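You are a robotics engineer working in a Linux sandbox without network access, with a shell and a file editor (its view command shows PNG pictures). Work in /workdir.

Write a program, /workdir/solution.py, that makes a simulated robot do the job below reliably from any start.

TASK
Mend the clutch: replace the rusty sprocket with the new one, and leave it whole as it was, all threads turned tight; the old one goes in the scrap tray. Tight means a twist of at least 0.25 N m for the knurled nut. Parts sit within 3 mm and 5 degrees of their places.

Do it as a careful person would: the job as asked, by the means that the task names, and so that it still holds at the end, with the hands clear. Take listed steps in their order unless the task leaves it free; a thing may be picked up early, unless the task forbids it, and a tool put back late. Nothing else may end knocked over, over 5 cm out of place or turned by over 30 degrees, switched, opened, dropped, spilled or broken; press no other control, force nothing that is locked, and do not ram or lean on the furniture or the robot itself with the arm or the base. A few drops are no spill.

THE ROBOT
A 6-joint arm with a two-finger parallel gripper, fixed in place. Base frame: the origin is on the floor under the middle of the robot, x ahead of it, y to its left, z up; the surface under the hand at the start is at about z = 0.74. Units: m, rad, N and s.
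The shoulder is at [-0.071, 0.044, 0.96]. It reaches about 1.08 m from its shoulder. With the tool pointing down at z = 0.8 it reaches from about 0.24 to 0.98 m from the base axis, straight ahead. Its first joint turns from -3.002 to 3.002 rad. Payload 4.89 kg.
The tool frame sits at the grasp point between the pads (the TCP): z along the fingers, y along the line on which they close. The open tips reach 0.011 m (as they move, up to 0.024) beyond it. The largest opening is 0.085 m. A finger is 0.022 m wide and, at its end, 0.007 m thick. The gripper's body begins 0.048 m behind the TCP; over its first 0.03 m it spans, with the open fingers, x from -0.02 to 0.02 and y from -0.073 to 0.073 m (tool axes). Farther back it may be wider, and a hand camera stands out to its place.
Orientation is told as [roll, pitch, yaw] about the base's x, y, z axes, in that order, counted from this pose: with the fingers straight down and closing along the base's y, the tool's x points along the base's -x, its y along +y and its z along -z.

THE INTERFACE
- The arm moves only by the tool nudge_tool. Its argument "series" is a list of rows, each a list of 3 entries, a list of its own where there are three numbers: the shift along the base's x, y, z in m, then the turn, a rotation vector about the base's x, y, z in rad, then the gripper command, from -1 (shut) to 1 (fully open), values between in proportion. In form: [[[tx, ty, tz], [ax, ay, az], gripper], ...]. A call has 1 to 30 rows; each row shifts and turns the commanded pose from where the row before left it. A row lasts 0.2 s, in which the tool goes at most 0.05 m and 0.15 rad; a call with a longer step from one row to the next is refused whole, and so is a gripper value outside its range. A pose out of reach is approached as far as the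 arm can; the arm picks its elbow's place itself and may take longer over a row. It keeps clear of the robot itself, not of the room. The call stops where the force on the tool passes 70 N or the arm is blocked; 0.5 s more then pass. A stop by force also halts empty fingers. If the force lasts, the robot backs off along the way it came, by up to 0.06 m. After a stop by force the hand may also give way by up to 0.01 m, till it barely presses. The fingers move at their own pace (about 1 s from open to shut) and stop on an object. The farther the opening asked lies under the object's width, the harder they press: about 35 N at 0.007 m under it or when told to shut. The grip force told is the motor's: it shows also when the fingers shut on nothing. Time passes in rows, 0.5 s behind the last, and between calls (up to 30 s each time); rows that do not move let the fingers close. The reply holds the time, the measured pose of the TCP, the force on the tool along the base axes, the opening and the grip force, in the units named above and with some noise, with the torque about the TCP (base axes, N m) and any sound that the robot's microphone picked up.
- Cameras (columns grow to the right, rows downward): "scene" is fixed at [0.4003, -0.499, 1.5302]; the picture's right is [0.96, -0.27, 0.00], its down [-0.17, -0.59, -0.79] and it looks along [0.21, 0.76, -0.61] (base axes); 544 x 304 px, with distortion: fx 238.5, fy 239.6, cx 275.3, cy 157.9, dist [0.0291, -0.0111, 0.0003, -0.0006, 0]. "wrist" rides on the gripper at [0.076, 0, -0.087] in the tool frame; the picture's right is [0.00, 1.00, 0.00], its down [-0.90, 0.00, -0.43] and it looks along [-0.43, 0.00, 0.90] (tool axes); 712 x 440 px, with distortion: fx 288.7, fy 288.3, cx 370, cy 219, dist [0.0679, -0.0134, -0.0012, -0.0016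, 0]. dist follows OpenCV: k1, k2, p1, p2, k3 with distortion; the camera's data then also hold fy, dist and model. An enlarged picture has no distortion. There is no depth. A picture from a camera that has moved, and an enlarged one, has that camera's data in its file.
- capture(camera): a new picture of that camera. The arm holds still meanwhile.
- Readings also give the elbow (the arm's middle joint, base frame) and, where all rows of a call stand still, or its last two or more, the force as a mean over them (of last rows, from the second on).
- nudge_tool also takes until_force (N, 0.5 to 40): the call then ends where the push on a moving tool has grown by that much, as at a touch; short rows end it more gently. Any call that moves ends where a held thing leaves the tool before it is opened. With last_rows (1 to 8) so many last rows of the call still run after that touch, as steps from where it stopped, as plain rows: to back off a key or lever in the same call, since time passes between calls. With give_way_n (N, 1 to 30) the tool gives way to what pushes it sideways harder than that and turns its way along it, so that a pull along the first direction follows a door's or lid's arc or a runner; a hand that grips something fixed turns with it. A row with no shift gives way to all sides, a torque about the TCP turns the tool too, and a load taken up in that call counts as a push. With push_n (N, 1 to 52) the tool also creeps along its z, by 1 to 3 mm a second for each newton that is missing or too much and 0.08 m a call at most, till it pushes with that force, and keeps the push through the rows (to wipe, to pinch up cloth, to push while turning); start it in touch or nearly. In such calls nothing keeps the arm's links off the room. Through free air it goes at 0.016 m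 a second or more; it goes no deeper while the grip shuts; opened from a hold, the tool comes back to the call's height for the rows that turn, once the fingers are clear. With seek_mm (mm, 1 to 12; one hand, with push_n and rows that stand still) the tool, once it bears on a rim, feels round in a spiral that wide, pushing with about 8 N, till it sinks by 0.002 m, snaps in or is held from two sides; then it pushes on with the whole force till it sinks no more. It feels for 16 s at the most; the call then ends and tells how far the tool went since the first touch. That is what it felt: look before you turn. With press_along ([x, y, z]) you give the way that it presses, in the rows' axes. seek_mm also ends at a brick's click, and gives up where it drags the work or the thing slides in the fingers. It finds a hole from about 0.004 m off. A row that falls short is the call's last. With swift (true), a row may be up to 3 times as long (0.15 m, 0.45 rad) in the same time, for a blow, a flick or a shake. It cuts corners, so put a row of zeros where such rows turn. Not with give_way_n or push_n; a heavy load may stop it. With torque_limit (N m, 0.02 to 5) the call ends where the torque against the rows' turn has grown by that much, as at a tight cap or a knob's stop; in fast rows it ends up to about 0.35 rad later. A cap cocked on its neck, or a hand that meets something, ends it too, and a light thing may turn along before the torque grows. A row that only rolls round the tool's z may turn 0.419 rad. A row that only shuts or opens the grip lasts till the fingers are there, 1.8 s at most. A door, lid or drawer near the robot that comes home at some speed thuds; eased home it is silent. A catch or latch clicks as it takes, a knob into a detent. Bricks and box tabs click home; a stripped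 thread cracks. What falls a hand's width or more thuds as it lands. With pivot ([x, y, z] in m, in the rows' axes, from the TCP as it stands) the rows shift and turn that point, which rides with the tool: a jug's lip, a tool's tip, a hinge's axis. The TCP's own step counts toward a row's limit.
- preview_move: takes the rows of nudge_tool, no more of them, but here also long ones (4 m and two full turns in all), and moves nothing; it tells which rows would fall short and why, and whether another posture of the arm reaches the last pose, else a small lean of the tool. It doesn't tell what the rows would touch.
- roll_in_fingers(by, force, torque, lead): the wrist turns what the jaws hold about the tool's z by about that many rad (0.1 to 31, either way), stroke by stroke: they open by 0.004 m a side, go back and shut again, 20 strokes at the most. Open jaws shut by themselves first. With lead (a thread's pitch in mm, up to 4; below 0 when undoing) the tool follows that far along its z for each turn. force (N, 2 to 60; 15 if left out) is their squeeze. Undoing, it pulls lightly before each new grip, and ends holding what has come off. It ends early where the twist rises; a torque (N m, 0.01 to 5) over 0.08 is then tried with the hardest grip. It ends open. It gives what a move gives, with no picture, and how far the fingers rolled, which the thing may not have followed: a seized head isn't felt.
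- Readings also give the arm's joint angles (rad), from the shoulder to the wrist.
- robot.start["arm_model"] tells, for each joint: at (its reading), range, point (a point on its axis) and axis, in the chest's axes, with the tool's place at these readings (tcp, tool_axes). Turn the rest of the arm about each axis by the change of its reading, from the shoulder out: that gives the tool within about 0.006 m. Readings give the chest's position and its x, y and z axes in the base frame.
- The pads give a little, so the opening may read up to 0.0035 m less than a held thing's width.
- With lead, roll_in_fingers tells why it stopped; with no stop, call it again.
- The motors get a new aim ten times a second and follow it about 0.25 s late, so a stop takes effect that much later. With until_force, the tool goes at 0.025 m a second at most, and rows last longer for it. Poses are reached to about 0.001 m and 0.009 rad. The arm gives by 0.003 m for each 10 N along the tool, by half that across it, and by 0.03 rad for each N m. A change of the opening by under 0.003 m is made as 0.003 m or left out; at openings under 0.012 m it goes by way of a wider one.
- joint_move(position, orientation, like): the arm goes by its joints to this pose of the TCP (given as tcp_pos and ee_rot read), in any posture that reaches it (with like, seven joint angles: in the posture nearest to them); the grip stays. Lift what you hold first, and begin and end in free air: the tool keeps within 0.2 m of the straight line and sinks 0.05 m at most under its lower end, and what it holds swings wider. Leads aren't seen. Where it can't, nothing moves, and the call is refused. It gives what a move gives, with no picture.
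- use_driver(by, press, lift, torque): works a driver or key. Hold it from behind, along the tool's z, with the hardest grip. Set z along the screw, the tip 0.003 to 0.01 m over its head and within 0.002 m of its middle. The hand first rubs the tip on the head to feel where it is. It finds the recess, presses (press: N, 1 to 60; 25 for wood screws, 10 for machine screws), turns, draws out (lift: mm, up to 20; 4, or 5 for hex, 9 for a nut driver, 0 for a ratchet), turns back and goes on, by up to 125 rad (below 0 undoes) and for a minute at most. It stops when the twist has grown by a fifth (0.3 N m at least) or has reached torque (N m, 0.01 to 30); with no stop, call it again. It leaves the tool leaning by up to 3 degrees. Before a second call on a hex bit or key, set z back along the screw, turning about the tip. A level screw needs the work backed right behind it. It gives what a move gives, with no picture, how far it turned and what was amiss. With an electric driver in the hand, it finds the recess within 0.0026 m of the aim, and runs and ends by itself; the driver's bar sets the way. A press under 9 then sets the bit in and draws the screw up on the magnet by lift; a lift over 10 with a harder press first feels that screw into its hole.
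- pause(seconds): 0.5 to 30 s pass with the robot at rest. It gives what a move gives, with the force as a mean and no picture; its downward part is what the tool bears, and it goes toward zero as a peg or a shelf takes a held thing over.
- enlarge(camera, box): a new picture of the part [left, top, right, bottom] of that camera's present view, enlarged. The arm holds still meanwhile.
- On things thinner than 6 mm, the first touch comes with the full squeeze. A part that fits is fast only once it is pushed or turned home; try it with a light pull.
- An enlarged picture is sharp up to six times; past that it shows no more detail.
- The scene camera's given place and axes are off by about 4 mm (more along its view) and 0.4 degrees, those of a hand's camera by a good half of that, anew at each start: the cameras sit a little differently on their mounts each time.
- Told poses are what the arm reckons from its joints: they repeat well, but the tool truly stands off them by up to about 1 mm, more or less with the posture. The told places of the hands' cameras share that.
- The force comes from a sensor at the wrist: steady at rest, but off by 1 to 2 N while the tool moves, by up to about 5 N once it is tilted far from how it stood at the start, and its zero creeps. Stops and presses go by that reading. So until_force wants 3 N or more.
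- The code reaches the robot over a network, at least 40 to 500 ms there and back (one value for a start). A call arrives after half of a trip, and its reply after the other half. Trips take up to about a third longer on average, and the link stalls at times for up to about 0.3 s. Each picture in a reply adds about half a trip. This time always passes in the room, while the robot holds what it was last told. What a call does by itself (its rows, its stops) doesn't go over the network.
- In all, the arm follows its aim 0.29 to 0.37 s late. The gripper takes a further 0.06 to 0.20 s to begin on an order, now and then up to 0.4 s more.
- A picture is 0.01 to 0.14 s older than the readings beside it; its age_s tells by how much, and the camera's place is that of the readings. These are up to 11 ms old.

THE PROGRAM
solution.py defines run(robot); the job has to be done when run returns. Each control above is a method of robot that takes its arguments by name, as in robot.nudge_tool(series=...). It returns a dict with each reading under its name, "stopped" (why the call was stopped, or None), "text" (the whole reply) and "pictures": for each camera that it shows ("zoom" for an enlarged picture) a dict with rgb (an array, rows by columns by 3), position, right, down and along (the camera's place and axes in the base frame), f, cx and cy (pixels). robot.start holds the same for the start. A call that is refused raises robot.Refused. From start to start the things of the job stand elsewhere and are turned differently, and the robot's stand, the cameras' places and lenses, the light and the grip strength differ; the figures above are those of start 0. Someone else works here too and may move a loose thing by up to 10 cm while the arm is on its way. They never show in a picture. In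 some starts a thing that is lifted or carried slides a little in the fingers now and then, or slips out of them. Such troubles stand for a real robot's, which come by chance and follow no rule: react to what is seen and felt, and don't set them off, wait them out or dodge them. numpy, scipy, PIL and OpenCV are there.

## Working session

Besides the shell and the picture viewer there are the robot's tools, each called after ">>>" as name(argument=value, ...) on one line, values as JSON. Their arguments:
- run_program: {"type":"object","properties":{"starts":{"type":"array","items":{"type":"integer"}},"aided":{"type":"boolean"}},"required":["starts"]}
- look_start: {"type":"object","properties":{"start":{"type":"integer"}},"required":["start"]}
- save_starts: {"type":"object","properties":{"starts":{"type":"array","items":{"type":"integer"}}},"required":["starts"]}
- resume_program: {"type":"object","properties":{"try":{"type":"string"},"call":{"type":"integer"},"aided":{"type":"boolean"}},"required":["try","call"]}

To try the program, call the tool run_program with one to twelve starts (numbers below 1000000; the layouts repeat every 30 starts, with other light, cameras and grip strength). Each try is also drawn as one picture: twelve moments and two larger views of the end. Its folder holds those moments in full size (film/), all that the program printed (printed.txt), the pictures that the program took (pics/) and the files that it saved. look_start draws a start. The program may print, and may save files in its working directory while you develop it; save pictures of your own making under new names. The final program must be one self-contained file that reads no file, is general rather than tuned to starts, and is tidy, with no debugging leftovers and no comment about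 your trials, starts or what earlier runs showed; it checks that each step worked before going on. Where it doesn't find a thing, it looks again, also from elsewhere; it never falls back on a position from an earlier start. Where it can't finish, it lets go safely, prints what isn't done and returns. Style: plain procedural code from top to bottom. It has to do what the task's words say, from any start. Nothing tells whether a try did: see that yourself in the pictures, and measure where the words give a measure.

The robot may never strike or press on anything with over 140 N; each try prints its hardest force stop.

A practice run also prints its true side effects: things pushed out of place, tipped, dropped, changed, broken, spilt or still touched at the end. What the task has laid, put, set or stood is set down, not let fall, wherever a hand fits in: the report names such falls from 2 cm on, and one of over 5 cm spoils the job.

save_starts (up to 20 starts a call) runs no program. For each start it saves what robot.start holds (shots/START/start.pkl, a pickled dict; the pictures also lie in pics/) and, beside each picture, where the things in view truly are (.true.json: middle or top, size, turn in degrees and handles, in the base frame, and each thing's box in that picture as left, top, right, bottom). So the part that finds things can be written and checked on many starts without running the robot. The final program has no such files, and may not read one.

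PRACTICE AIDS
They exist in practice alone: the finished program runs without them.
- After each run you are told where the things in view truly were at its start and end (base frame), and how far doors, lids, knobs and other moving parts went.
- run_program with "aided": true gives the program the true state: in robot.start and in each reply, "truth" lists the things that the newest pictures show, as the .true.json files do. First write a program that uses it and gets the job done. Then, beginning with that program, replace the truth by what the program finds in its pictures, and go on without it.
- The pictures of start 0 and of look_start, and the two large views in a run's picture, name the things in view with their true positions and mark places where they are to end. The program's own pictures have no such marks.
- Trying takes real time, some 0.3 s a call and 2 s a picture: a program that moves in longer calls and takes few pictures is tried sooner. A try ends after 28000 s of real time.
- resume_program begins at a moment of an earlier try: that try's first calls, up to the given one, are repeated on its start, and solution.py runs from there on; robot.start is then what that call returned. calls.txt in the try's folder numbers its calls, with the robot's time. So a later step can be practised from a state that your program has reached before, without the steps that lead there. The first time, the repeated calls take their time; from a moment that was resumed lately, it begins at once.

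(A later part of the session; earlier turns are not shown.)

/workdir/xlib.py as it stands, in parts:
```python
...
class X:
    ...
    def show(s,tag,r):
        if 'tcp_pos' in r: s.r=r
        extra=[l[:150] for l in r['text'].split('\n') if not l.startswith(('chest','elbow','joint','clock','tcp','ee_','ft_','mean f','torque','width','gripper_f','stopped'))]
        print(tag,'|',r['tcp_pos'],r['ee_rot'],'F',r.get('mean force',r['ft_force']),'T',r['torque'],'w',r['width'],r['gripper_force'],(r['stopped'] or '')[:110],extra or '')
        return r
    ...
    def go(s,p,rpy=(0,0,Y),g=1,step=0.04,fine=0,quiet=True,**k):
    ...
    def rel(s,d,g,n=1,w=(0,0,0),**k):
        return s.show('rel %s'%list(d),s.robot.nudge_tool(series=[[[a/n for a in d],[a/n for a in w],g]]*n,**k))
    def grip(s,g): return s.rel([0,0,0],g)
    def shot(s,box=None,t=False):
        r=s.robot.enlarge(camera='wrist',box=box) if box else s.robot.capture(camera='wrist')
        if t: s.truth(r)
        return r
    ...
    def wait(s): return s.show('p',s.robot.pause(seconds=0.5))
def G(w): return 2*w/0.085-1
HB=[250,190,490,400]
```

>>> resume_program(try="runs/009_start0", call=219, aided=true)

```text
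start 0: the program ran to its end; ended at 515 s after 55 calls; force stops 0; side effects: none; picture: runs/010_start0/film.png
truly, at the start (base frame, m): new sprocket middle [0.62, 0.57, 0.764], turned 0.0 degrees; pressure plate middle [0.43, 0.6, 0.794], turned 0.0 degrees; disc spring pack middle [0.43, 0.6, 0.806], turned 0.0 degrees; knurled nut middle [0.43, 0.6, 0.819], turned 0.0 degrees; rusty sprocket middle [0.43, 0.6, 0.785], turned 0.0 degrees; scrap tray top [0.276, 0.563, 0.744], turned 3.0 degrees; scrap tray middle [0.276, 0.563, 0.754], turned 3.0 degrees
truly, at the end (base frame, m): new sprocket middle [0.43, 0.6, 0.785], turned 0.0 degrees; pressure plate middle [0.616, 0.475, 0.746], turned -1.0 degrees; disc spring pack middle [0.53, 0.47, 0.746], turned 0.0 degrees; knurled nut middle [0.45, 0.47, 0.747], turned 130.0 degrees; rusty sprocket middle [0.276, 0.563, 0.748], turned 0.0 degrees; scrap tray top [0.276, 0.563, 0.744], turned 3.0 degrees; scrap tray middle [0.276, 0.563, 0.754], turned 3.0 degrees; leaflet middle [0.335, 0.904, 0.873], turned 3.0 degrees
d pose now lies on the ro 
      depth above seat 33.3
   T [('new sp', [0.43, 0.6, 0.785], 0.0, 0), ('pressu', [0.616, 0.475, 0.746], -1.0, 0), ('disc s', [0.53, 0.47, 0.746], 0.0, 0), ('knurle', [0.45, 0.47, 0.747], 130.0, 0), ('rusty ', [0.276, 0.563, 0.748], 0.0, 0)]
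try give 0.0018 0 0 [0.4318, 0.6004, 0.8479] [0.003, 0.002, 1.573]
rel [0, 0, -0.016] | [0.4323, 0.6006, 0.8453] [0.005, 0.002, 1.574] F [0.8, -0.6, 2.4] T [0.06, 0.1, 0.01] w 0.0 28.0 stopped in row 10: the force on the tool changed by as much as was asked; the commanded pose now lies on the r 
      depth above seat 33.2
try give 0 0.0018 0 [0.4304, 0.6019, 0.8483] [-0.004, -0.004, 1.574]
rel [0, 0, -0.016] | [0.4305, 0.6019, 0.8454] [-0.002, -0.002, 1.574] F [0.8, 0.1, 1.8] T [0.0, 0.05, 0.02] w 0.0 27.8 stopped in row 11: the force on the tool changed by as much as was asked; the commanded pose now lies on the r 
      depth above seat 33.3
try give 0 0 0.1 [0.4299, 0.6, 0.8481] [0.0, 0.005, 1.667]
rel [0, 0, -0.016] | [0.4298, 0.6002, 0.8454] [0.0, 0.005, 1.667] F [1.0, 0.2, 1.8] T [0.05, 0.09, 0.02] w 0.0 27.8 stopped in row 10: the force on the tool changed by as much as was asked; the commanded pose now lies on the r 
      depth above seat 33.3
   T [('new sp', [0.43, 0.6, 0.785], 0.0, 0), ('pressu', [0.616, 0.475, 0.746], -1.0, 0), ('disc s', [0.53, 0.47, 0.746], 0.0, 0), ('knurle', [0.45, 0.47, 0.747], 130.0, 0), ('rusty ', [0.276, 0.563, 0.748], 0.0, 0)]
try seek 0.0018 0 0 [0.4318, 0.6003, 0.8483] [-0.002, -0.004, 1.571]
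rel [0, 0, 0] | [0.4329, 0.5976, 0.8454] [-0.009, -0.009, 1.567] F [2.44, 1.82, 8.46] T [-0.01, 0.1, 0.01] w 0.0 28.3  ['the tool went since the first touch: [0.0011, -0.0029, 0.0]']
      depth above seat 33.3
try seek 0 0.003 0 [0.43, 0.6035, 0.8487] [-0.003, 0.0, 1.576]
rel [0, 0, 0] | [0.4289, 0.601, 0.8453] [-0.011, -0.002, 1.574] F [3.35, -0.1, 8.26] T [-0.05, -0.01, 0.03] w 0.0 28.0  ['the tool went since the first touch: [-0.0007, -0.0024, 0.0]']
      depth above seat 33.2
try seek 0 0 0.1 [0.4299, 0.5998, 0.8487] [0.0, 0.005, 1.672]
rel [0, 0, 0] | [0.4297, 0.6005, 0.8454] [0.002, 0.0, 1.665] F [0.75, -1.15, 8.11] T [0.09, 0.17, 0.03] w 0.0 27.7  ['the tool went since the first touch: [-0.0002, 0.0007, 0.0]']
      depth above seat 33.3
   T [('new sp', [0.43, 0.6, 0.785], 0.0, 0), ('pressu', [0.616, 0.475, 0.746], -1.0, 0), ('disc s', [0.53, 0.47, 0.746], 0.0, 0), ('knurle', [0.45, 0.47, 0.747], 130.0, 0), ('rusty ', [0.276, 0.563, 0.748], 0.0, 0)]
```

```bash
cd /workdir; cat $(ls -d runs/* | tail -1)/printed.txt | sed 's/stopped in row [0-9]*: the force on the tool changed.*the r/STOP/' | cut -c1-330
```

```text
rel [0, 0, 0] | [0.6134, 0.4722, 0.7745] [-0.008, 0.0, 1.567] F [-1.7, -1.2, 21.4] T [-0.2, 0.13, -0.02] w 0.0 24.8  
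go [0.612, 0.471, 0.86] | [0.6104, 0.4693, 0.842] [0.005, -0.002, 1.567] F [0.5, -0.4, -0.7] T [0.06, 0.06, 0.0] w 0.0 28.2 stopped in row 3: the held thing left the tool; the commanded pose is now the measured one 
   T [('new sp', [0.43, 0.6, 0.785], 0.0, 0), ('pressu', [0.616, 0.475, 0.746], -1.0, 0), ('disc s', [0.53, 0.47, 0.746], 0.0, 0), ('knurle', [0.45, 0.47, 0.747], 130.0, 0), ('rusty ', [0.276, 0.563, 0.748], 0.0, 0)]
try rep 0.001 0 0 [0.4318, 0.5997, 0.8483] [0.004, 0.0, 1.567]
rel [0, 0, -0.012] | [0.4319, 0.5998, 0.8455] [0.004, 0.0, 1.567] F [0.9, 0.1, 0.6] T [0.01, 0.07, 0.0] w 0.0 28.0 STOPo 
rel [0, 0, -0.012] | [0.4318, 0.5997, 0.8455] [0.004, 0.0, 1.567] F [0.7, -0.4, 0.9] T [0.08, 0.04, 0.0] w 0.0 27.9 STOPo 
rel [0, 0, -0.012] | [0.4318, 0.5997, 0.8455] [0.004, 0.0, 1.567] F [0.6, 0.1, 1.1] T [0.02, 0.03, 0.0] w 0.0 27.6 STOPo 
rel [0, 0, -0.012] | [0.4318, 0.5997, 0.8455] [0.004, 0.0, 1.567] F [1.2, 0.0, 0.9] T [0.04, 0.11, 0.0] w 0.0 27.7 STOPo 
rel [0, 0, -0.012] | [0.4317, 0.5997, 0.8455] [0.004, 0.0, 1.567] F [0.7, 0.3, 0.9] T [-0.01, 0.03, 0.0] w 0.0 27.4 STOPo 
      depth above seat 33.4
try rep 0 0.0018 0 [0.4295, 0.6024, 0.8482] [-0.005, 0.003, 1.576]
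rel [0, 0, -0.012] | [0.4293, 0.6024, 0.8454] [-0.005, 0.003, 1.576] F [0.9, -0.4, 0.5] T [0.1, 0.08, 0.0] w 0.0 28.0 STOPo 
rel [0, 0, -0.012] | [0.4292, 0.6023, 0.8454] [-0.005, 0.003, 1.576] F [0.5, 0.0, 0.6] T [0.04, 0.05, -0.01] w 0.0 27.8 STOPo 
rel [0, 0, -0.012] | [0.4292, 0.6023, 0.8454] [-0.005, 0.003, 1.576] F [0.6, 0.1, 0.5] T [0.05, 0.05, -0.01] w 0.0 28.0 STOPo 
rel [0, 0, -0.012] | [0.4292, 0.6023, 0.8454] [-0.005, 0.003, 1.576] F [0.9, 0.1, 0.9] T [0.05, 0.07, -0.01] w 0.0 27.8 STOPo 
rel [0, 0, -0.012] | [0.4292, 0.6022, 0.8454] [-0.005, 0.003, 1.576] F [1.3, 0.0, 0.9] T [0.03, 0.13, -0.01] w 0.0 28.4 STOPo 
      depth above seat 33.3
try rep 0 0 0.05 [0.43, 0.601, 0.8485] [0.004, 0.0, 1.616]
rel [0, 0, -0.012] | [0.4299, 0.6003, 0.8454] [0.004, 0.0, 1.614] F [1.3, -0.6, 0.9] T [0.13, 0.15, 0.0] w 0.0 28.3 STOPo 
rel [0, 0, -0.012] | [0.4298, 0.6003, 0.8454] [0.004, 0.0, 1.614] F [1.4, -0.8, 1.2] T [0.14, 0.17, -0.01] w 0.0 27.9 STOPo 
rel [0, 0, -0.012] | [0.4298, 0.6002, 0.8454] [0.004, 0.0, 1.614] F [1.7, -0.6, 1.5] T [0.11, 0.2, 0.0] w 0.0 27.6 STOPo 
rel [0, 0, -0.012] | [0.4298, 0.6002, 0.8454] [0.004, 0.0, 1.614] F [1.5, -0.7, 1.4] T [0.13, 0.18, 0.0] w 0.0 27.8 STOPo 
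rel [0, 0, -0.012] | [0.4301, 0.6001, 0.8454] [0.004, 0.0, 1.614] F [1.7, -0.7, 1.1] T [0.15, 0.2, 0.0] w 0.0 27.8 STOPo 
      depth above seat 33.3
try rep 0 0 0.1 [0.4303, 0.5999, 0.8484] [-0.004, -0.005, 1.674]
rel [0, 0, -0.012] | [0.43, 0.6001, 0.8454] [-0.005, -0.002, 1.675] F [0.9, -0.6, 1.2] T [0.1, 0.06, 0.0] w 0.0 28.3 STOPo 
rel [0, 0, -0.012] | [0.43, 0.6001, 0.8454] [-0.007, -0.002, 1.676] F [0.7, -0.2, 1.1] T [0.0, 0.04, 0.0] w 0.0 27.7 STOPo 
rel [0, 0, -0.012] | [0.43, 0.6, 0.8454] [-0.005, -0.002, 1.675] F [0.9, -0.3, 1.3] T [0.06, 0.05, 0.02] w 0.0 28.3 STOPo 
rel [0, 0, -0.012] | [0.4299, 0.6, 0.8454] [-0.005, -0.002, 1.675] F [1.0, -0.5, 1.2] T [0.08, 0.07, 0.0] w 0.0 27.8 STOPo 
rel [0, 0, -0.012] | [0.4299, 0.5999, 0.8454] [-0.005, -0.002, 1.675] F [0.9, -0.3, 0.9] T [0.05, 0.04, 0.0] w 0.0 27.8 STOPo 
      depth above seat 33.3
   T [('new sp', [0.43, 0.6, 0.785], 0.0, 0), ('pressu', [0.616, 0.475, 0.746], -1.0, 0), ('disc s', [0.53, 0.47, 0.746], 0.0, 0), ('knurle', [0.45, 0.47, 0.747], 130.0, 0), ('rusty ', [0.276, 0.563, 0.748], 0.0, 0)]
try give 0.0018 0 0 [0.4318, 0.6004, 0.8479] [0.003, 0.002, 1.573]
rel [0, 0, -0.016] | [0.4323, 0.6006, 0.8453] [0.005, 0.002, 1.574] F [0.8, -0.6, 2.4] T [0.06, 0.1, 0.01] w 0.0 28.0 STOP 
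      depth above seat 33.2
try give 0 0.0018 0 [0.4304, 0.6019, 0.8483] [-0.004, -0.004, 1.574]
rel [0, 0, -0.016] | [0.4305, 0.6019, 0.8454] [-0.002, -0.002, 1.574] F [0.8, 0.1, 1.8] T [0.0, 0.05, 0.02] w 0.0 27.8 STOP 
      depth above seat 33.3
try give 0 0 0.1 [0.4299, 0.6, 0.8481] [0.0, 0.005, 1.667]
rel [0, 0, -0.016] | [0.4298, 0.6002, 0.8454] [0.0, 0.005, 1.667] F [1.0, 0.2, 1.8] T [0.05, 0.09, 0.02] w 0.0 27.8 STOP 
      depth above seat 33.3
   T [('new sp', [0.43, 0.6, 0.785], 0.0, 0), ('pressu', [0.616, 0.475, 0.746], -1.0, 0), ('disc s', [0.53, 0.47, 0.746], 0.0, 0), ('knurle', [0.45, 0.47, 0.747], 130.0, 0), ('rusty ', [0.276, 0.563, 0.748], 0.0, 0)]
try seek 0.0018 0 0 [0.4318, 0.6003, 0.8483] [-0.002, -0.004, 1.571]
rel [0, 0, 0] | [0.4329, 0.5976, 0.8454] [-0.009, -0.009, 1.567] F [2.44, 1.82, 8.46] T [-0.01, 0.1, 0.01] w 0.0 28.3  ['the tool went since the first touch: [0.0011, -0.0029, 0.0]']
      depth above seat 33.3
try seek 0 0.003 0 [0.43, 0.6035, 0.8487] [-0.003, 0.0, 1.576]
rel [0, 0, 0] | [0.4289, 0.601, 0.8453] [-0.011, -0.002, 1.574] F [3.35, -0.1, 8.26] T [-0.05, -0.01, 0.03] w 0.0 28.0  ['the tool went since the first touch: [-0.0007, -0.0024, 0.0]']
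      depth above seat 33.2
try seek 0 0 0.1 [0.4299, 0.5998, 0.8487] [0.0, 0.005, 1.672]
rel [0, 0, 0] | [0.4297, 0.6005, 0.8454] [0.002, 0.0, 1.665] F [0.75, -1.15, 8.11] T [0.09, 0.17, 0.03] w 0.0 27.7  ['the tool went since the first touch: [-0.0002, 0.0007, 0.0]']
      depth above seat 33.3
   T [('new sp', [0.43, 0.6, 0.785], 0.0, 0), ('pressu', [0.616, 0.475, 0.746], -1.0, 0), ('disc s', [0.53, 0.47, 0.746], 0.0, 0), ('knurle', [0.45, 0.47, 0.747], 130.0, 0), ('rusty ', [0.276, 0.563, 0.748], 0.0, 0)]
```

```bash
cd /workdir; cat > exp.py <<'E'
def run(robot):
    x=X(robot)
    x.show('start',x.r)
    x.go([0.612,0.471,0.86],g=G(0.06),quiet=False)
    x.shot(HB,1)
    x.go([0.612,0.471,0.8033],g=G(0.06),quiet=False)
    x.shot(HB,1)
    x.go([0.612,0.471,0.7633],g=G(0.06),quiet=False)
    x.shot(HB,1)
    x.grip(-1)
    x.shot(HB,1)
E
cat xlib.py exp.py > solution.py; sed -n '216,226p' runs/010_start0/calls.txt
```

```text
216 350.5 s nudge_tool
217 352.6 s nudge_tool
218 355.4 s nudge_tool
219 356.6 s nudge_tool
220 358.2 s nudge_tool
221 359.4 s nudge_tool
222 360.6 s nudge_tool
223 362.8 s nudge_tool
224 364.0 s nudge_tool
225 364.2 s enlarge
226 367.1 s nudge_tool
```

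>>> resume_program(try="runs/009_start0", call=219, aided=true)

```text
start 0: the program ran to its end; ended at 363 s after 8 calls; force stops 1, the hardest at 107 N; side effects: sc press is still touched; picture: runs/011_start0/film.png
truly, at the start (base frame, m): new sprocket middle [0.62, 0.57, 0.764], turned 0.0 degrees; pressure plate middle [0.43, 0.6, 0.794], turned 0.0 degrees; disc spring pack middle [0.43, 0.6, 0.806], turned 0.0 degrees; knurled nut middle [0.43, 0.6, 0.819], turned 0.0 degrees; rusty sprocket middle [0.43, 0.6, 0.785], turned 0.0 degrees; scrap tray top [0.276, 0.563, 0.744], turned 3.0 degrees; scrap tray middle [0.276, 0.563, 0.754], turned 3.0 degrees
truly, at the end (base frame, m): new sprocket middle [0.43, 0.6, 0.785], turned 0.0 degrees; pressure plate middle [0.606, 0.476, 0.745], turned -1.0 degrees; disc spring pack middle [0.53, 0.47, 0.746], turned 0.0 degrees; knurled nut middle [0.45, 0.47, 0.747], turned 130.0 degrees; rusty sprocket middle [0.276, 0.563, 0.748], turned 0.0 degrees; scrap tray top [0.276, 0.563, 0.744], turned 3.0 degrees; scrap tray middle [0.276, 0.563, 0.754], turned 3.0 degrees
start | [0.6104, 0.47, 0.8603] [-0.003, 0.0, 1.571] F [0.7, -1.2, -0.8] T [0.16, 0.06, 0.0] w 0.046 33.8  
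go [0.612, 0.471, 0.86] | [0.6117, 0.4707, 0.8602] [-0.003, -0.002, 1.571] F [0.3, -0.9, 0.3] T [0.1, 0.03, 0.01] w 0.0601 0.1  ['heard: thud']
   T [('new sp', [0.43, 0.6, 0.785], 0.0, 0), ('pressu', [0.594, 0.475, 0.746], -1.0, 0), ('disc s', [0.53, 0.47, 0.746], 0.0, 0), ('knurle', [0.45, 0.47, 0.747], 130.0, 0), ('rusty ', [0.276, 0.563, 0.748], 0.0, 0)]
go [0.612, 0.471, 0.8033] | [0.6123, 0.4712, 0.8036] [0.003, -0.003, 1.57] F [0.5, -0.6, 0.1] T [0.07, 0.04, 0.02] w 0.0601 0.0  
   T [('new sp', [0.43, 0.6, 0.785], 0.0, 0), ('pressu', [0.594, 0.475, 0.746], -1.0, 0), ('disc s', [0.53, 0.47, 0.746], 0.0, 0), ('knurle', [0.45, 0.47, 0.747], 130.0, 0), ('rusty ', [0.276, 0.563, 0.748], 0.0, 0)]
go [0.612, 0.471, 0.7633] | [0.6122, 0.4713, 0.7691] [0.007, -0.001, 1.571] F [-1.5, -1.9, 13.8] T [-0.07, 0.58, 0.0] w 0.0611 3.9  
   T [('new sp', [0.43, 0.6, 0.785], 0.0, 0), ('pressu', [0.594, 0.475, 0.745], -1.0, 0), ('disc s', [0.53, 0.47, 0.746], 0.0, 0), ('knurle', [0.45, 0.47, 0.747], 130.0, 0), ('rusty ', [0.276, 0.563, 0.748], 0.0, 0)]
rel [0, 0, 0] | [0.6153, 0.4729, 0.7748] [0.005, 0.0, 1.571] F [-0.11, -1.44, 17.39] T [0.01, 0.03, 0.01] w 0.0 26.7 stopped in row 1: the force on the tool passed its limit at 107 N (the readings are from after the stop); the  ['stops so far: 1, the hardest at 107 N']
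   T [('new sp', [0.43, 0.6, 0.785], 0.0, 0), ('pressu', [0.606, 0.476, 0.745], -1.0, 0), ('disc s', [0.53, 0.47, 0.746], 0.0, 0), ('knurle', [0.45, 0.47, 0.747], 130.0, 0), ('rusty ', [0.276, 0.563, 0.748], 0.0, 0)]
```

```bash
cd /workdir; cat > exp.py <<'E'
def run(robot):
    x=X(robot)
    if abs(x.r['width']-0.046)>0.002: print('not held'); return
    def tryins(zb,reach,offs,mode):
        for dx,dy,a in offs:
            x.go([0.43+dx,0.6+dy,0.8215+reach+0.0015+0.004],(0,0,Y+a),g=-1)
            if x.r['width']<0.04: raise SystemExit('lost')
            print('try',mode,dx,dy,a,x.r['tcp_pos'],x.r['ee_rot'])
            if mode=='rep':
                for k in range(4):
                    r=x.rel([0,0,-0.012],-1,n=12,until_force=8)
                    if not r['stopped']: break
            elif mode=='give':
                r=x.rel([0,0,-0.016],-1,n=16,until_force=12,give_way_n=2)
            elif mode=='seek':
                r=x.rel([0,0,0],-1,n=5,push_n=10,seek_mm=3)
            print('      depth above seat %.1f'%((r['tcp_pos'][2]-(zb+reach+0.0015))*1000))
            x.r=robot.nudge_tool(series=[[[0,0,(0.8215+reach+0.008-r['tcp_pos'][2])/15],[0,0,0],-1]]*15,until_force=25)
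            if x.r['stopped']: x.show('up',x.r)
        x.shot(HB,1)
    x.go([0.43,0.6,0.86],g=-1)
    tryins(0.789,0.0216,[(0.001,0,0),(0,0.0018,0),(0,0,0.05),(0,0,0.1)],'rep')
    tryins(0.789,0.0216,[(0.0018,0,0),(0,0.0018,0),(0,0,0.1)],'give')
    tryins(0.789,0.0216,[(0.0018,0,0),(0,0.003,0),(0,0,0.1)],'seek')
E
cat xlib.py exp.py > solution.py
```

```text
(no output)
```

>>> resume_program(try="runs/009_start0", call=219, aided=true)

```text
start 0: the program ran to its end; ended at 470 s after 43 calls; force stops 0; side effects: sc press is still touched; picture: runs/012_start0/film.png
truly, at the start (base frame, m): new sprocket middle [0.62, 0.57, 0.764], turned 0.0 degrees; pressure plate middle [0.43, 0.6, 0.794], turned 0.0 degrees; disc spring pack middle [0.43, 0.6, 0.806], turned 0.0 degrees; knurled nut middle [0.43, 0.6, 0.819], turned 0.0 degrees; rusty sprocket middle [0.43, 0.6, 0.785], turned 0.0 degrees; scrap tray top [0.276, 0.563, 0.744], turned 3.0 degrees; scrap tray middle [0.276, 0.563, 0.754], turned 3.0 degrees
truly, at the end (base frame, m): new sprocket middle [0.43, 0.6, 0.785], turned 0.0 degrees; pressure plate middle [0.43, 0.603, 0.834], turned 5.0 degrees; disc spring pack middle [0.53, 0.47, 0.746], turned 0.0 degrees; knurled nut middle [0.45, 0.47, 0.747], turned 130.0 degrees; rusty sprocket middle [0.276, 0.563, 0.748], turned 0.0 degrees; scrap tray top [0.276, 0.563, 0.744], turned 3.0 degrees; scrap tray middle [0.276, 0.563, 0.754], turned 3.0 degrees; leaflet middle [0.335, 0.904, 0.873], turned 3.0 degrees
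 -0.016] | [0.4302, 0.6, 0.8411] [0.003, 0.002, 1.571] F [0.6, -1.6, -0.9] T [0.14, 0.09, 0.02] w 0.046 34.3 stopped in row 13: the force on the tool changed by as much as was asked; the commanded pose now lies on the r 
      depth above seat 29.0
try give 0 0.0018 0 [0.4303, 0.6014, 0.8488] [0.002, 0.002, 1.571]
rel [0, 0, -0.016] | [0.4301, 0.6012, 0.8419] [0.002, 0.002, 1.571] F [0.2, -0.1, 1.1] T [-0.01, -0.03, 0.04] w 0.046 34.8 stopped in row 14: the force on the tool changed by as much as was asked; the commanded pose now lies on the r 
      depth above seat 29.8
try give 0 0 0.1 [0.4298, 0.6003, 0.8488] [0.002, 0.001, 1.667]
rel [0, 0, -0.016] | [0.4297, 0.6006, 0.8417] [0.002, 0.003, 1.665] F [1.4, 0.1, 0.8] T [0.05, 0.11, -0.07] w 0.046 34.5 stopped in row 14: the force on the tool changed by as much as was asked; the commanded pose now lies on the r 
      depth above seat 29.6
   T [('new sp', [0.43, 0.6, 0.785], 0.0, 0), ('pressu', [0.43, 0.601, 0.832], 5.0, 9), ('disc s', [0.53, 0.47, 0.746], 0.0, 0), ('knurle', [0.45, 0.47, 0.747], 130.0, 0), ('rusty ', [0.276, 0.563, 0.748], 0.0, 0)]
try seek 0.0018 0 0 [0.4319, 0.6003, 0.8487] [0.002, 0.002, 1.573]
rel [0, 0, 0] | [0.43, 0.5996, 0.8121] [-0.002, -0.005, 1.572] F [-0.01, -0.23, 5.7] T [0.09, 0.09, 0.04] w 0.046 33.9 stopped in row 5: it sank and bears again, or is held from two sides; the commanded pose is now the measured o ['the tool went since the first touch: [-0.0005, -0.0014, -0.0301]']
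      depth above seat 0.0
try seek 0 0.003 0 [0.43, 0.603, 0.8483] [0.0, -0.004, 1.572]
rel [0, 0, 0] | [0.4303, 0.6024, 0.839] [0.01, 0.002, 1.572] F [0.45, -1.48, 7.1] T [0.03, 0.07, 0.01] w 0.046 33.8 stopped in row 5: it sank and bears again, or is held from two sides; the commanded pose is now the measured o ['the tool went since the first touch: [0.0004, -0.0006, -0.0055]']
      depth above seat 26.9
try seek 0 0 0.1 [0.4309, 0.6, 0.849] [-0.002, -0.002, 1.668]
rel [0, 0, 0] | [0.4298, 0.6022, 0.839] [0.007, -0.011, 1.667] F [-0.22, 0.72, 4.23] T [0.0, 0.01, 0.01] w 0.046 34.7 stopped in row 5: it sank and bears again, or is held from two sides; the commanded pose is now the measured o ['the tool went since the first touch: [-0.0008, 0.0008, -0.0083]']
      depth above seat 26.9
   T [('new sp', [0.43, 0.6, 0.785], 0.0, 0), ('pressu', [0.43, 0.603, 0.834], 5.0, 24), ('disc s', [0.53, 0.47, 0.746], 0.0, 0), ('knurle', [0.45, 0.47, 0.747], 130.0, 0), ('rusty ', [0.276, 0.563, 0.748], 0.0, 0)]
```

```bash
cd /workdir; cat $(ls -d runs/* | tail -1)/printed.txt | sed 's/stopped in row [0-9]*: the force on the tool changed.*the r/STOP/' | cut -c1-230 | grep -v "^   T" | head -30
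```

```text
try rep 0.001 0 0 [0.4311, 0.6001, 0.8488] [0.002, -0.002, 1.571]
rel [0, 0, -0.012] | [0.4302, 0.5997, 0.8379] [0.005, 0.0, 1.571] F [-3.4, -2.9, 1.3] T [-0.08, 0.12, 0.0] w 0.046 34.4  
      depth above seat 25.8
try rep 0 0.0018 0 [0.4295, 0.6016, 0.8485] [-0.007, 0.002, 1.571]
rel [0, 0, -0.012] | [0.4299, 0.6008, 0.8426] [-0.005, 0.005, 1.571] F [-0.2, -2.9, 0.7] T [-0.08, 0.11, 0.02] w 0.046 34.6 STOP 
rel [0, 0, -0.012] | [0.4299, 0.6009, 0.8423] [-0.005, 0.004, 1.571] F [1.0, -0.2, 0.0] T [0.03, 0.13, 0.02] w 0.046 34.4 STOPo 
rel [0, 0, -0.012] | [0.4299, 0.6009, 0.8423] [-0.005, 0.005, 1.571] F [0.6, -0.4, 0.6] T [0.01, 0.09, 0.02] w 0.046 34.6 STOPo 
rel [0, 0, -0.012] | [0.4299, 0.6009, 0.8423] [-0.005, 0.005, 1.571] F [0.4, -0.7, 0.8] T [0.04, 0.07, 0.02] w 0.046 35.0 STOPo 
      depth above seat 30.2
try rep 0 0 0.05 [0.4299, 0.5995, 0.8484] [0.0, -0.009, 1.618]
rel [0, 0, -0.012] | [0.4301, 0.5997, 0.8411] [0.0, -0.009, 1.613] F [0.3, -0.2, 0.0] T [0.04, 0.03, -0.15] w 0.046 34.4 STOP 
rel [0, 0, -0.012] | [0.4301, 0.5997, 0.841] [0.0, -0.009, 1.611] F [1.2, -0.3, 0.3] T [0.06, 0.13, -0.16] w 0.046 34.4 STOPo 
rel [0, 0, -0.012] | [0.4301, 0.5997, 0.841] [0.0, -0.009, 1.611] F [0.9, -0.1, 0.6] T [0.03, 0.07, -0.16] w 0.046 34.5 STOPo 
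rel [0, 0, -0.012] | [0.4301, 0.5997, 0.8409] [0.0, -0.009, 1.611] F [1.3, -0.2, 0.8] T [0.06, 0.12, -0.18] w 0.046 34.5 STOPo 
      depth above seat 28.8
try rep 0 0 0.1 [0.4292, 0.6001, 0.8489] [0.003, 0.002, 1.669]
rel [0, 0, -0.012] | [0.43, 0.6002, 0.8424] [0.002, 0.002, 1.669] F [1.1, -0.3, 1.2] T [0.06, 0.06, -0.02] w 0.046 34.9 STOP 
rel [0, 0, -0.012] | [0.43, 0.6002, 0.8423] [0.002, 0.002, 1.667] F [1.0, -0.6, 0.9] T [0.11, 0.06, -0.04] w 0.046 34.7 STOPo 
rel [0, 0, -0.012] | [0.43, 0.6002, 0.8423] [0.003, 0.002, 1.667] F [0.9, -0.4, 1.0] T [0.07, 0.05, -0.05] w 0.046 34.5 STOPo 
rel [0, 0, -0.012] | [0.43, 0.6002, 0.8423] [0.003, 0.002, 1.667] F [0.5, -0.5, 1.0] T [0.1, -0.02, -0.04] w 0.046 34.4 STOPo 
      depth above seat 30.2
try give 0.0018 0 0 [0.4311, 0.6, 0.849] [-0.004, 0.003, 1.571]
rel [0, 0, -0.016] | [0.4302, 0.6, 0.8411] [0.003, 0.002, 1.571] F [0.6, -1.6, -0.9] T [0.14, 0.09, 0.02] w 0.046 34.3 STOP 
      depth above seat 29.0
try give 0 0.0018 0 [0.4303, 0.6014, 0.8488] [0.002, 0.002, 1.571]
rel [0, 0, -0.016] | [0.4301, 0.6012, 0.8419] [0.002, 0.002, 1.571] F [0.2, -0.1, 1.1] T [-0.01, -0.03, 0.04] w 0.046 34.8 STOP 
      depth above seat 29.8
try give 0 0 0.1 [0.4298, 0.6003, 0.8488] [0.002, 0.001, 1.667]
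rel [0, 0, -0.016] | [0.4297, 0.6006, 0.8417] [0.002, 0.003, 1.665] F [1.4, 0.1, 0.8] T [0.05, 0.11, -0.07] w 0.046 34.5 STOP 
      depth above seat 29.6
```

```bash
cd /workdir; tail -12 runs/012_start0/calls.txt | tr '\n' ';'; cat > exp.py <<'E'
def run(robot):
    x=X(robot)
    x.show('start',x.r)
    if abs(x.r['tcp_pos'][2]-0.8121)>0.002: print('not seated'); return
    def pick(px,py,z,w):
        x.go([px,py,0.87],g=G(w+0.014))
        x.go([px,py,z+0.02],g=G(w+0.014))
        x.go([px,py,z],g=G(w+0.014),until_force=5)
        x.grip(-1)
        x.go([px,py,0.855],g=-1)
        if x.r['width']<0.035: raise SystemExit('lost')
        x.go([0.43,0.6,0.855],g=-1)
        x.go([0.43,0.6,0.849],g=-1)
    x.grip(G(0.058)); x.go([0.43,0.6,0.87],g=G(0.058))
    pick(0.53,0.47,0.7643,0.04)
    for k in range(4):
        r=x.rel([0,0,0.822-x.r['tcp_pos'][2]],-1,n=28,until_force=6)
        if r['tcp_pos'][2]<0.826: break
    x.grip(G(0.052)); x.go([0.43,0.6,0.87],g=G(0.052))
    pick(0.45,0.47,0.7643,0.042)
    r=x.rel([0,0,-0.015],-1,n=15,until_force=6)
    x.shot(HB,1)
    x.grip(G(0.054))
    x.go([0.43,0.6,0.839],g=G(0.054))
    x.rel([0,0,0],G(0.054),n=6,w=(0,0,2.2))
    for k in range(7):
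        x.grip(-1)
        if k==0: x.rel([0,0,-0.001],-1,n=2)
        for j in range(2):
            r=x.rel([0,0,-0.0015*2.4/6.283],-1,n=24,w=(0,0,-2.4),torque_limit=0.15)
            if r['stopped']: break
        x.shot(HB,1)
        if r['stopped']: break
        x.grip(G(0.054))
        x.rel([0,0,0],G(0.054),n=12,w=(0,0,4.8))
    for k in range(12):
        r=x.rel([0,0,0],-1,n=2,w=(0,0,-0.01))
        r=x.wait()
        if r['torque'][2]>0.45: break
    x.shot(HB,1)
    x.grip(G(0.06))
    x.rel([0,0,0.05],G(0.06),n=3)
E
cat xlib.py exp.py > solution.py
```

```text
251 430.7 s nudge_tool;252 430.8 s enlarge;253 431.9 s nudge_tool;254 441.7 s nudge_tool;255 445.5 s nudge_tool;256 446.5 s nudge_tool;257 457.6 s nudge_tool;258 461.4 s nudge_tool;259 462.4 s nudge_tool;260 465.5 s nudge_tool;261 469.3 s nudge_tool;262 469.4 s enlarge;
```

>>> resume_program(try="runs/012_start0", call=254, aided=true)

```text
start 0: the program crashed; ended at 452 s after 7 calls; force stops 0; side effects: none; picture: runs/013_start0/film.png
truly, at the start (base frame, m): new sprocket middle [0.62, 0.57, 0.764], turned 0.0 degrees; pressure plate middle [0.43, 0.6, 0.794], turned 0.0 degrees; disc spring pack middle [0.43, 0.6, 0.806], turned 0.0 degrees; knurled nut middle [0.43, 0.6, 0.819], turned 0.0 degrees; rusty sprocket middle [0.43, 0.6, 0.785], turned 0.0 degrees; scrap tray top [0.276, 0.563, 0.744], turned 3.0 degrees; scrap tray middle [0.276, 0.563, 0.754], turned 3.0 degrees
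truly, at the end (base frame, m): new sprocket middle [0.43, 0.6, 0.785], turned 0.0 degrees; pressure plate middle [0.43, 0.6, 0.795], turned 0.0 degrees; disc spring pack middle [0.516, 0.422, 0.746], turned -2.0 degrees; knurled nut middle [0.45, 0.47, 0.747], turned 130.0 degrees; rusty sprocket middle [0.276, 0.563, 0.748], turned 0.0 degrees; scrap tray top [0.276, 0.563, 0.744], turned 3.0 degrees; scrap tray middle [0.276, 0.563, 0.754], turned 3.0 degrees
start | [0.43, 0.5995, 0.8123] [-0.002, -0.005, 1.573] F [-0.01, -0.23, 5.7] T [0.09, 0.09, 0.04] w 0.046 34.5 stopped in row 5: it sank and bears again, or is held from two sides; the commanded pose is now the measured o ['the tool went since the first touch: [-0.0005, -0.0014, -0.0301]']
rel [0, 0, 0] | [0.43, 0.5996, 0.8123] [-0.002, -0.005, 1.573] F [0.83, -0.36, 0.04] T [0.04, 0.14, 0.02] w 0.058 0.0  
rel [0, 0, 0] | [0.5299, 0.4699, 0.7639] [0.0, -0.004, 1.572] F [0.81, -0.53, 0.77] T [0.08, 0.07, 0.01] w 0.0 27.9  
lost
```

```bash
cd /workdir; cat $(ls -d runs/* | tail -1)/printed.txt | sed 's/stopped in row [0-9]*: the force on the tool changed.*the r/STOP/; s/^   T.*knurle/   nut/' | cut -c1-220 | grep -v "^rel \[0, 0, 0\].* w 0.05" | head -48
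```

```text
start | [0.43, 0.5995, 0.8123] [-0.002, -0.005, 1.573] F [-0.01, -0.23, 5.7] T [0.09, 0.09, 0.04] w 0.046 34.5 stopped in row 5: it sank and bears again, or is held from two sides; the commanded pose is now the measured 
rel [0, 0, 0] | [0.5299, 0.4699, 0.7639] [0.0, -0.004, 1.572] F [0.81, -0.53, 0.77] T [0.08, 0.07, 0.01] w 0.0 27.9  
lost
```

```bash
cd /workdir; python3 - <<'E'
s=open('exp.py').read()
s=s.replace("""        x.go([px,py,z+0.02],g=G(w+0.014))
""","""        for k in range(2):
            t=[t for t in x.shot()['truth'] if abs(t['size'][0]-w)<0.0005][0]; px,py=t['centre'][:2]
            x.go([px,py,z+0.03],g=G(w+0.014))
""")
open('exp.py','w').write(s)
E
cat xlib.py exp.py > solution.py
```

```text
(no output)
```

>>> resume_program(try="runs/012_start0", call=254, aided=true)

```text
start 0: the program ran to its end; ended at 593 s after 80 calls; force stops 0; side effects: none; picture: runs/014_start0/film.png
truly, at the start (base frame, m): new sprocket middle [0.62, 0.57, 0.764], turned 0.0 degrees; pressure plate middle [0.43, 0.6, 0.794], turned 0.0 degrees; disc spring pack middle [0.43, 0.6, 0.806], turned 0.0 degrees; knurled nut middle [0.43, 0.6, 0.819], turned 0.0 degrees; rusty sprocket middle [0.43, 0.6, 0.785], turned 0.0 degrees; scrap tray top [0.276, 0.563, 0.744], turned 3.0 degrees; scrap tray middle [0.276, 0.563, 0.754], turned 3.0 degrees
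truly, at the end (base frame, m): new sprocket middle [0.43, 0.6, 0.785], turned 0.0 degrees; pressure plate middle [0.43, 0.6, 0.795], turned 0.0 degrees; disc spring pack middle [0.43, 0.599, 0.806], turned -2.0 degrees; knurled nut middle [0.43, 0.6, 0.819], turned 133.0 degrees; rusty sprocket middle [0.276, 0.563, 0.748], turned 0.0 degrees; scrap tray top [0.276, 0.563, 0.744], turned 3.0 degrees; scrap tray middle [0.276, 0.563, 0.754], turned 3.0 degrees; leaflet middle [0.335, 0.904, 0.873], turned 3.0 degrees
.0, -0.002, -0.618] F [1.9, -0.4, -0.2] T [0.24, 0.06, 0.25] w 0.0416 33.8  
p | [0.43, 0.6001, 0.8371] [0.0, -0.002, -0.621] F [1.15, -0.65, 0.37] T [-0.2, 0.38, 0.04] w 0.0416 33.9  
rel [0, 0, 0] | [0.43, 0.6001, 0.8371] [-0.002, -0.002, -0.633] F [1.0, -0.8, 0.9] T [-0.15, 0.35, 0.21] w 0.0416 33.7  
p | [0.43, 0.6001, 0.8371] [-0.002, -0.002, -0.637] F [1.1, -0.57, 0.55] T [0.08, 0.21, 0.24] w 0.0416 33.8  
rel [0, 0, 0] | [0.43, 0.6001, 0.8371] [-0.002, -0.002, -0.641] F [0.9, -0.7, 0.6] T [-0.19, 0.35, 0.17] w 0.0416 33.4  
p | [0.43, 0.6001, 0.8371] [-0.002, -0.002, -0.644] F [1.11, -0.58, 0.54] T [0.37, -0.09, 0.06] w 0.0416 33.3  
rel [0, 0, 0] | [0.43, 0.6001, 0.837] [-0.002, -0.002, -0.647] F [0.6, -1.1, 0.0] T [0.36, -0.09, 0.22] w 0.0416 34.0  
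p | [0.4299, 0.6001, 0.837] [-0.002, -0.002, -0.653] F [1.08, -0.66, 0.52] T [0.38, -0.08, 0.18] w 0.0416 34.2  
rel [0, 0, 0] | [0.4299, 0.6001, 0.837] [-0.002, -0.002, -0.661] F [0.5, -1.8, 0.6] T [0.22, 0.07, 0.36] w 0.0416 33.7  
p | [0.4299, 0.6002, 0.837] [-0.002, -0.002, -0.667] F [1.11, -0.6, 0.72] T [-0.22, 0.41, 0.2] w 0.0416 33.7  
rel [0, 0, 0] | [0.4299, 0.6002, 0.837] [-0.002, -0.002, -0.668] F [0.5, -1.2, 1.4] T [-0.07, 0.29, 0.28] w 0.0416 33.3  
p | [0.4299, 0.6002, 0.8369] [-0.002, -0.002, -0.672] F [1.01, -0.6, 0.73] T [-0.23, 0.39, 0.11] w 0.0416 33.5  
rel [0, 0, 0] | [0.4299, 0.6002, 0.8369] [-0.002, -0.002, -0.681] F [1.0, -1.3, 0.4] T [0.3, -0.02, 0.36] w 0.0416 33.9  
p | [0.4299, 0.6002, 0.8369] [-0.002, -0.002, -0.684] F [0.95, -0.69, 0.81] T [0.37, -0.13, 0.16] w 0.0416 33.7  
rel [0, 0, 0] | [0.4298, 0.6002, 0.8369] [-0.002, 0.0, -0.687] F [1.0, -0.9, 0.1] T [0.39, -0.11, 0.26] w 0.0416 33.4  
p | [0.4298, 0.6002, 0.8368] [-0.001, 0.0, -0.691] F [0.97, -0.79, 0.77] T [0.38, -0.19, 0.24] w 0.0416 33.5  
rel [0, 0, 0] | [0.4298, 0.6002, 0.8368] [-0.002, 0.0, -0.698] F [1.6, -0.4, -0.1] T [-0.13, 0.33, 0.36] w 0.0416 33.7  
p | [0.4298, 0.6003, 0.8368] [-0.001, 0.0, -0.703] F [1.07, -0.79, 0.74] T [0.05, 0.22, 0.36] w 0.0416 33.8  
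   T [('new sp', [0.43, 0.6, 0.785], 0.0, 0), ('pressu', [0.43, 0.6, 0.795], 0.0, 0), ('disc s', [0.43, 0.599, 0.806], -2.0, 0), ('knurle', [0.43, 0.6, 0.819], 133.0, 0), ('rusty ', [0.276, 0.563, 0.748], 0.0, 0)]
rel [0, 0, 0] | [0.4298, 0.6002, 0.8374] [0.0, 0.0, -0.712] F [0.88, -0.53, -0.01] T [0.03, 0.08, 0.02] w 0.0595 0.0  
rel [0, 0, 0.05] | [0.4294, 0.6002, 0.8869] [0.0, 0.0, -0.712] F [1.0, -0.9, -0.4] T [0.14, 0.14, -0.01] w 0.0595 0.0
```

```bash
cd /workdir; cat $(ls -d runs/* | tail -1)/printed.txt | sed 's/stopped in row [0-9]*: the force on the tool changed.*the r/STOP/; s/^   T.*knurle/   nut/' | cut -c1-200 | grep -v "^rel \[0, 0, 0\].* w 0.05" | head -44
```

```text
start | [0.43, 0.5995, 0.8123] [-0.002, -0.005, 1.573] F [-0.01, -0.23, 5.7] T [0.09, 0.09, 0.04] w 0.046 34.5 stopped in row 5: it sank and bears again, or is held from two sides; the commanded pose 
rel [0, 0, 0] | [0.516, 0.4222, 0.7647] [0.0, 0.0, 1.57] F [0.71, -0.28, 2.3] T [0.03, 0.12, 0.02] w 0.04 33.6  
rel [0, 0, -0.027000000000000024] | [0.43, 0.5995, 0.8245] [0.0, 0.0, 1.571] F [1.3, -1.0, 1.1] T [0.18, 0.15, 0.02] w 0.04 34.4 STOP 
rel [0, 0, 0] | [0.45, 0.4702, 0.7643] [0.0, 0.0, 1.571] F [0.57, -0.63, 0.77] T [0.07, 0.06, 0.04] w 0.0421 34.1  
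rel [0, 0, -0.015] | [0.4301, 0.5997, 0.841] [0.0, 0.0, 1.573] F [0.9, -0.3, 0.4] T [0.04, 0.1, 0.06] w 0.0416 34.2 STOP 
   nut', [0.43, 0.6, 0.823], 131.0, 0), ('rusty ', [0.276, 0.563, 0.748], 0.0, 0)]
rel [0, 0, 0] | [0.4299, 0.6, 0.8392] [0.0, 0.0, -2.513] F [-1.15, 0.18, 0.63] T [0.05, 0.07, -0.01] w 0.0416 34.1  
rel [0, 0, -0.001] | [0.4299, 0.6, 0.8391] [0.0, 0.0, -2.513] F [-2.4, 0.0, 2.6] T [0.03, 0.1, 0.0] w 0.0416 33.8  
rel [0, 0, -0.0005729746936176985] | [0.4301, 0.6002, 0.8386] [0.0, -0.003, 1.372] F [-0.1, -1.1, 2.6] T [0.11, 0.06, 0.07] w 0.0416 33.6  
rel [0, 0, -0.0005729746936176985] | [0.43, 0.6, 0.838] [-0.002, -0.003, -1.031] F [0.9, -0.9, 1.2] T [0.12, 0.11, 0.07] w 0.0416 33.8  
   nut', [0.43, 0.6, 0.822], -144.0, 0), ('rusty ', [0.276, 0.563, 0.748], 0.0, 0)]
rel [0, 0, 0] | [0.4304, 0.6006, 0.8385] [-0.002, -0.002, -2.512] F [0.28, -0.31, 0.39] T [0.1, 0.02, 0.01] w 0.0421 34.9  
rel [0, 0, -0.0005729746936176985] | [0.4299, 0.5996, 0.8379] [-0.002, -0.003, 1.375] F [0.4, -0.9, 0.0] T [0.11, 0.07, 0.06] w 0.0421 35.2  
rel [0, 0, -0.0005729746936176985] | [0.43, 0.6006, 0.8373] [-0.002, 0.002, -1.031] F [-2.1, 1.6, 0.2] T [-0.15, 0.14, 0.05] w 0.0421 34.4  
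   nut', [0.43, 0.6, 0.821], -59.0, 0), ('rusty ', [0.276, 0.563, 0.748], 0.0, 0)]
rel [0, 0, 0] | [0.4308, 0.6006, 0.8388] [0.0, 0.002, -2.51] F [1.05, 1.96, 0.92] T [0.14, 0.2, -0.02] w 0.0416 33.9  
rel [0, 0, -0.0005729746936176985] | [0.43, 0.5996, 0.8381] [0.0, 0.0, 1.37] F [0.2, -3.5, -0.3] T [-0.14, -0.08, 0.05] w 0.0416 34.0  
rel [0, 0, -0.0005729746936176985] | [0.4297, 0.6006, 0.8374] [0.0, 0.004, -1.029] F [-3.0, -0.2, 0.0] T [0.19, -0.16, 0.04] w 0.0416 34.4  
   nut', [0.43, 0.6, 0.82], 25.0, 0), ('rusty ', [0.276, 0.563, 0.748], 0.0, 0)]
rel [0, 0, 0] | [0.4301, 0.6, 0.8381] [0.0, -0.003, -2.515] F [0.51, 0.54, 0.06] T [-0.02, 0.07, 0.04] w 0.0416 34.0  
rel [0, 0, -0.0005729746936176985] | [0.4301, 0.6, 0.8375] [0.0, -0.004, 1.374] F [0.7, -0.1, -0.2] T [0.11, 0.01, 0.06] w 0.0416 34.1  
rel [0, 0, -0.0005729746936176985] | [0.43, 0.6, 0.8373] [0.0, -0.002, -0.597] F [-0.1, -2.4, 0.6] T [0.18, 0.2, -0.18] w 0.0416 33.9 stopped in row 22: the torque grew by the amount asked; the comman
   nut', [0.43, 0.6, 0.819], 137.0, 0), ('rusty ', [0.276, 0.563, 0.748], 0.0, 0)]
rel [0, 0, 0] | [0.43, 0.6, 0.8373] [0.0, -0.002, -0.595] F [1.2, -0.6, 0.6] T [-0.17, 0.35, 0.16] w 0.0416 33.4  
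p | [0.43, 0.6, 0.8373] [0.0, -0.002, -0.597] F [1.1, -0.62, 0.39] T [0.4, -0.02, 0.16] w 0.0416 33.3  
rel [0, 0, 0] | [0.43, 0.6, 0.8372] [0.0, -0.002, -0.602] F [1.0, -0.8, 0.9] T [-0.18, 0.34, 0.14] w 0.0416 33.8  
p | [0.43, 0.6, 0.8372] [0.0, -0.002, -0.604] F [1.18, -0.63, 0.4] T [-0.03, 0.31, 0.07] w 0.0416 33.9  
rel [0, 0, 0] | [0.43, 0.6, 0.8372] [0.0, -0.002, -0.609] F [1.2, -0.3, 0.7] T [-0.22, 0.35, 0.17] w 0.0416 33.8  
p | [0.43, 0.6, 0.8372] [0.0, -0.002, -0.613] F [1.16, -0.73, 0.32] T [-0.12, 0.28, 0.08] w 0.0416 33.4  
rel [0, 0, 0] | [0.43, 0.6, 0.8371] [0.0, -0.002, -0.618] F [1.9, -0.4, -0.2] T [0.24, 0.06, 0.25] w 0.0416 33.8  
p | [0.43, 0.6001, 0.8371] [0.0, -0.002, -0.621] F [1.15, -0.65, 0.37] T [-0.2, 0.38, 0.04] w 0.0416 33.9  
rel [0, 0, 0] | [0.43, 0.6001, 0.8371] [-0.002, -0.002, -0.633] F [1.0, -0.8, 0.9] T [-0.15, 0.35, 0.21] w 0.0416 33.7  
p | [0.43, 0.6001, 0.8371] [-0.002, -0.002, -0.637] F [1.1, -0.57, 0.55] T [0.08, 0.21, 0.24] w 0.0416 33.8  
rel [0, 0, 0] | [0.43, 0.6001, 0.8371] [-0.002, -0.002, -0.641] F [0.9, -0.7, 0.6] T [-0.19, 0.35, 0.17] w 0.0416 33.4  
p | [0.43, 0.6001, 0.8371] [-0.002, -0.002, -0.644] F [1.11, -0.58, 0.54] T [0.37, -0.09, 0.06] w 0.0416 33.3  
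rel [0, 0, 0] | [0.43, 0.6001, 0.837] [-0.002, -0.002, -0.647] F [0.6, -1.1, 0.0] T [0.36, -0.09, 0.22] w 0.0416 34.0  
p | [0.4299, 0.6001, 0.837] [-0.002, -0.002, -0.653] F [1.08, -0.66, 0.52] T [0.38, -0.08, 0.18] w 0.0416 34.2  
rel [0, 0, 0] | [0.4299, 0.6001, 0.837] [-0.002, -0.002, -0.661] F [0.5, -1.8, 0.6] T [0.22, 0.07, 0.36] w 0.0416 33.7  
p | [0.4299, 0.6002, 0.837] [-0.002, -0.002, -0.667] F [1.11, -0.6, 0.72] T [-0.22, 0.41, 0.2] w 0.0416 33.7  
rel [0, 0, 0] | [0.4299, 0.6002, 0.837] [-0.002, -0.002, -0.668] F [0.5, -1.2, 1.4] T [-0.07, 0.29, 0.28] w 0.0416 33.3  
p | [0.4299, 0.6002, 0.8369] [-0.002, -0.002, -0.672] F [1.01, -0.6, 0.73] T [-0.23, 0.39, 0.11] w 0.0416 33.5  
rel [0, 0, 0] | [0.4299, 0.6002, 0.8369] [-0.002, -0.002, -0.681] F [1.0, -1.3, 0.4] T [0.3, -0.02, 0.36] w 0.0416 33.9  
p | [0.4299, 0.6002, 0.8369] [-0.002, -0.002, -0.684] F [0.95, -0.69, 0.81] T [0.37, -0.13, 0.16] w 0.0416 33.7  
rel [0, 0, 0] | [0.4298, 0.6002, 0.8369] [-0.002, 0.0, -0.687] F [1.0, -0.9, 0.1] T [0.39, -0.11, 0.26] w 0.0416 33.4  
```

```bash
cd /workdir; tail -5 runs/014_start0/calls.txt | tr '\n' ';'; cat > exp.py <<'E'
def run(robot):
    x=X(robot)
    x.show('start',x.r)
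    def tq(tag):
        rs=[robot.pause(seconds=0.5) for _ in range(5)]
        T=np.array([r['torque'] for r in rs]); t=[t for t in x.shot(HB)['truth'] if t['name']=='knurled nut'][0]
        print(tag,'yaw',rs[-1]['ee_rot'][2],'Tz',T[:,2],round(T[:,2].mean(),2),'nut',t['yaw'],[l for r in rs for l in r['text'].split('\n') if 'heard' in l])
    x.grip(G(0.054)); tq('open')
    x.grip(-1); tq('shut')
    for k in range(12):
        r=robot.nudge_tool(series=[[[0,0,0],[0,0,-0.01],-1]]*4)
        if r['stopped'] or 'heard' in r['text']: x.show('!',r)
        tq('cw')
    x.grip(G(0.054)); tq('open')
    x.grip(-1); tq('shut')
    for k in range(10):
        r=robot.nudge_tool(series=[[[0,0,0],[0,0,0.01],-1]]*4)
        tq('ccw')
    x.grip(G(0.054))
E
cat xlib.py exp.py > solution.py
```

```text
330 588.5 s nudge_tool;331 589.6 s pause;332 589.7 s enlarge;333 591.2 s nudge_tool;334 592.6 s nudge_tool;
```

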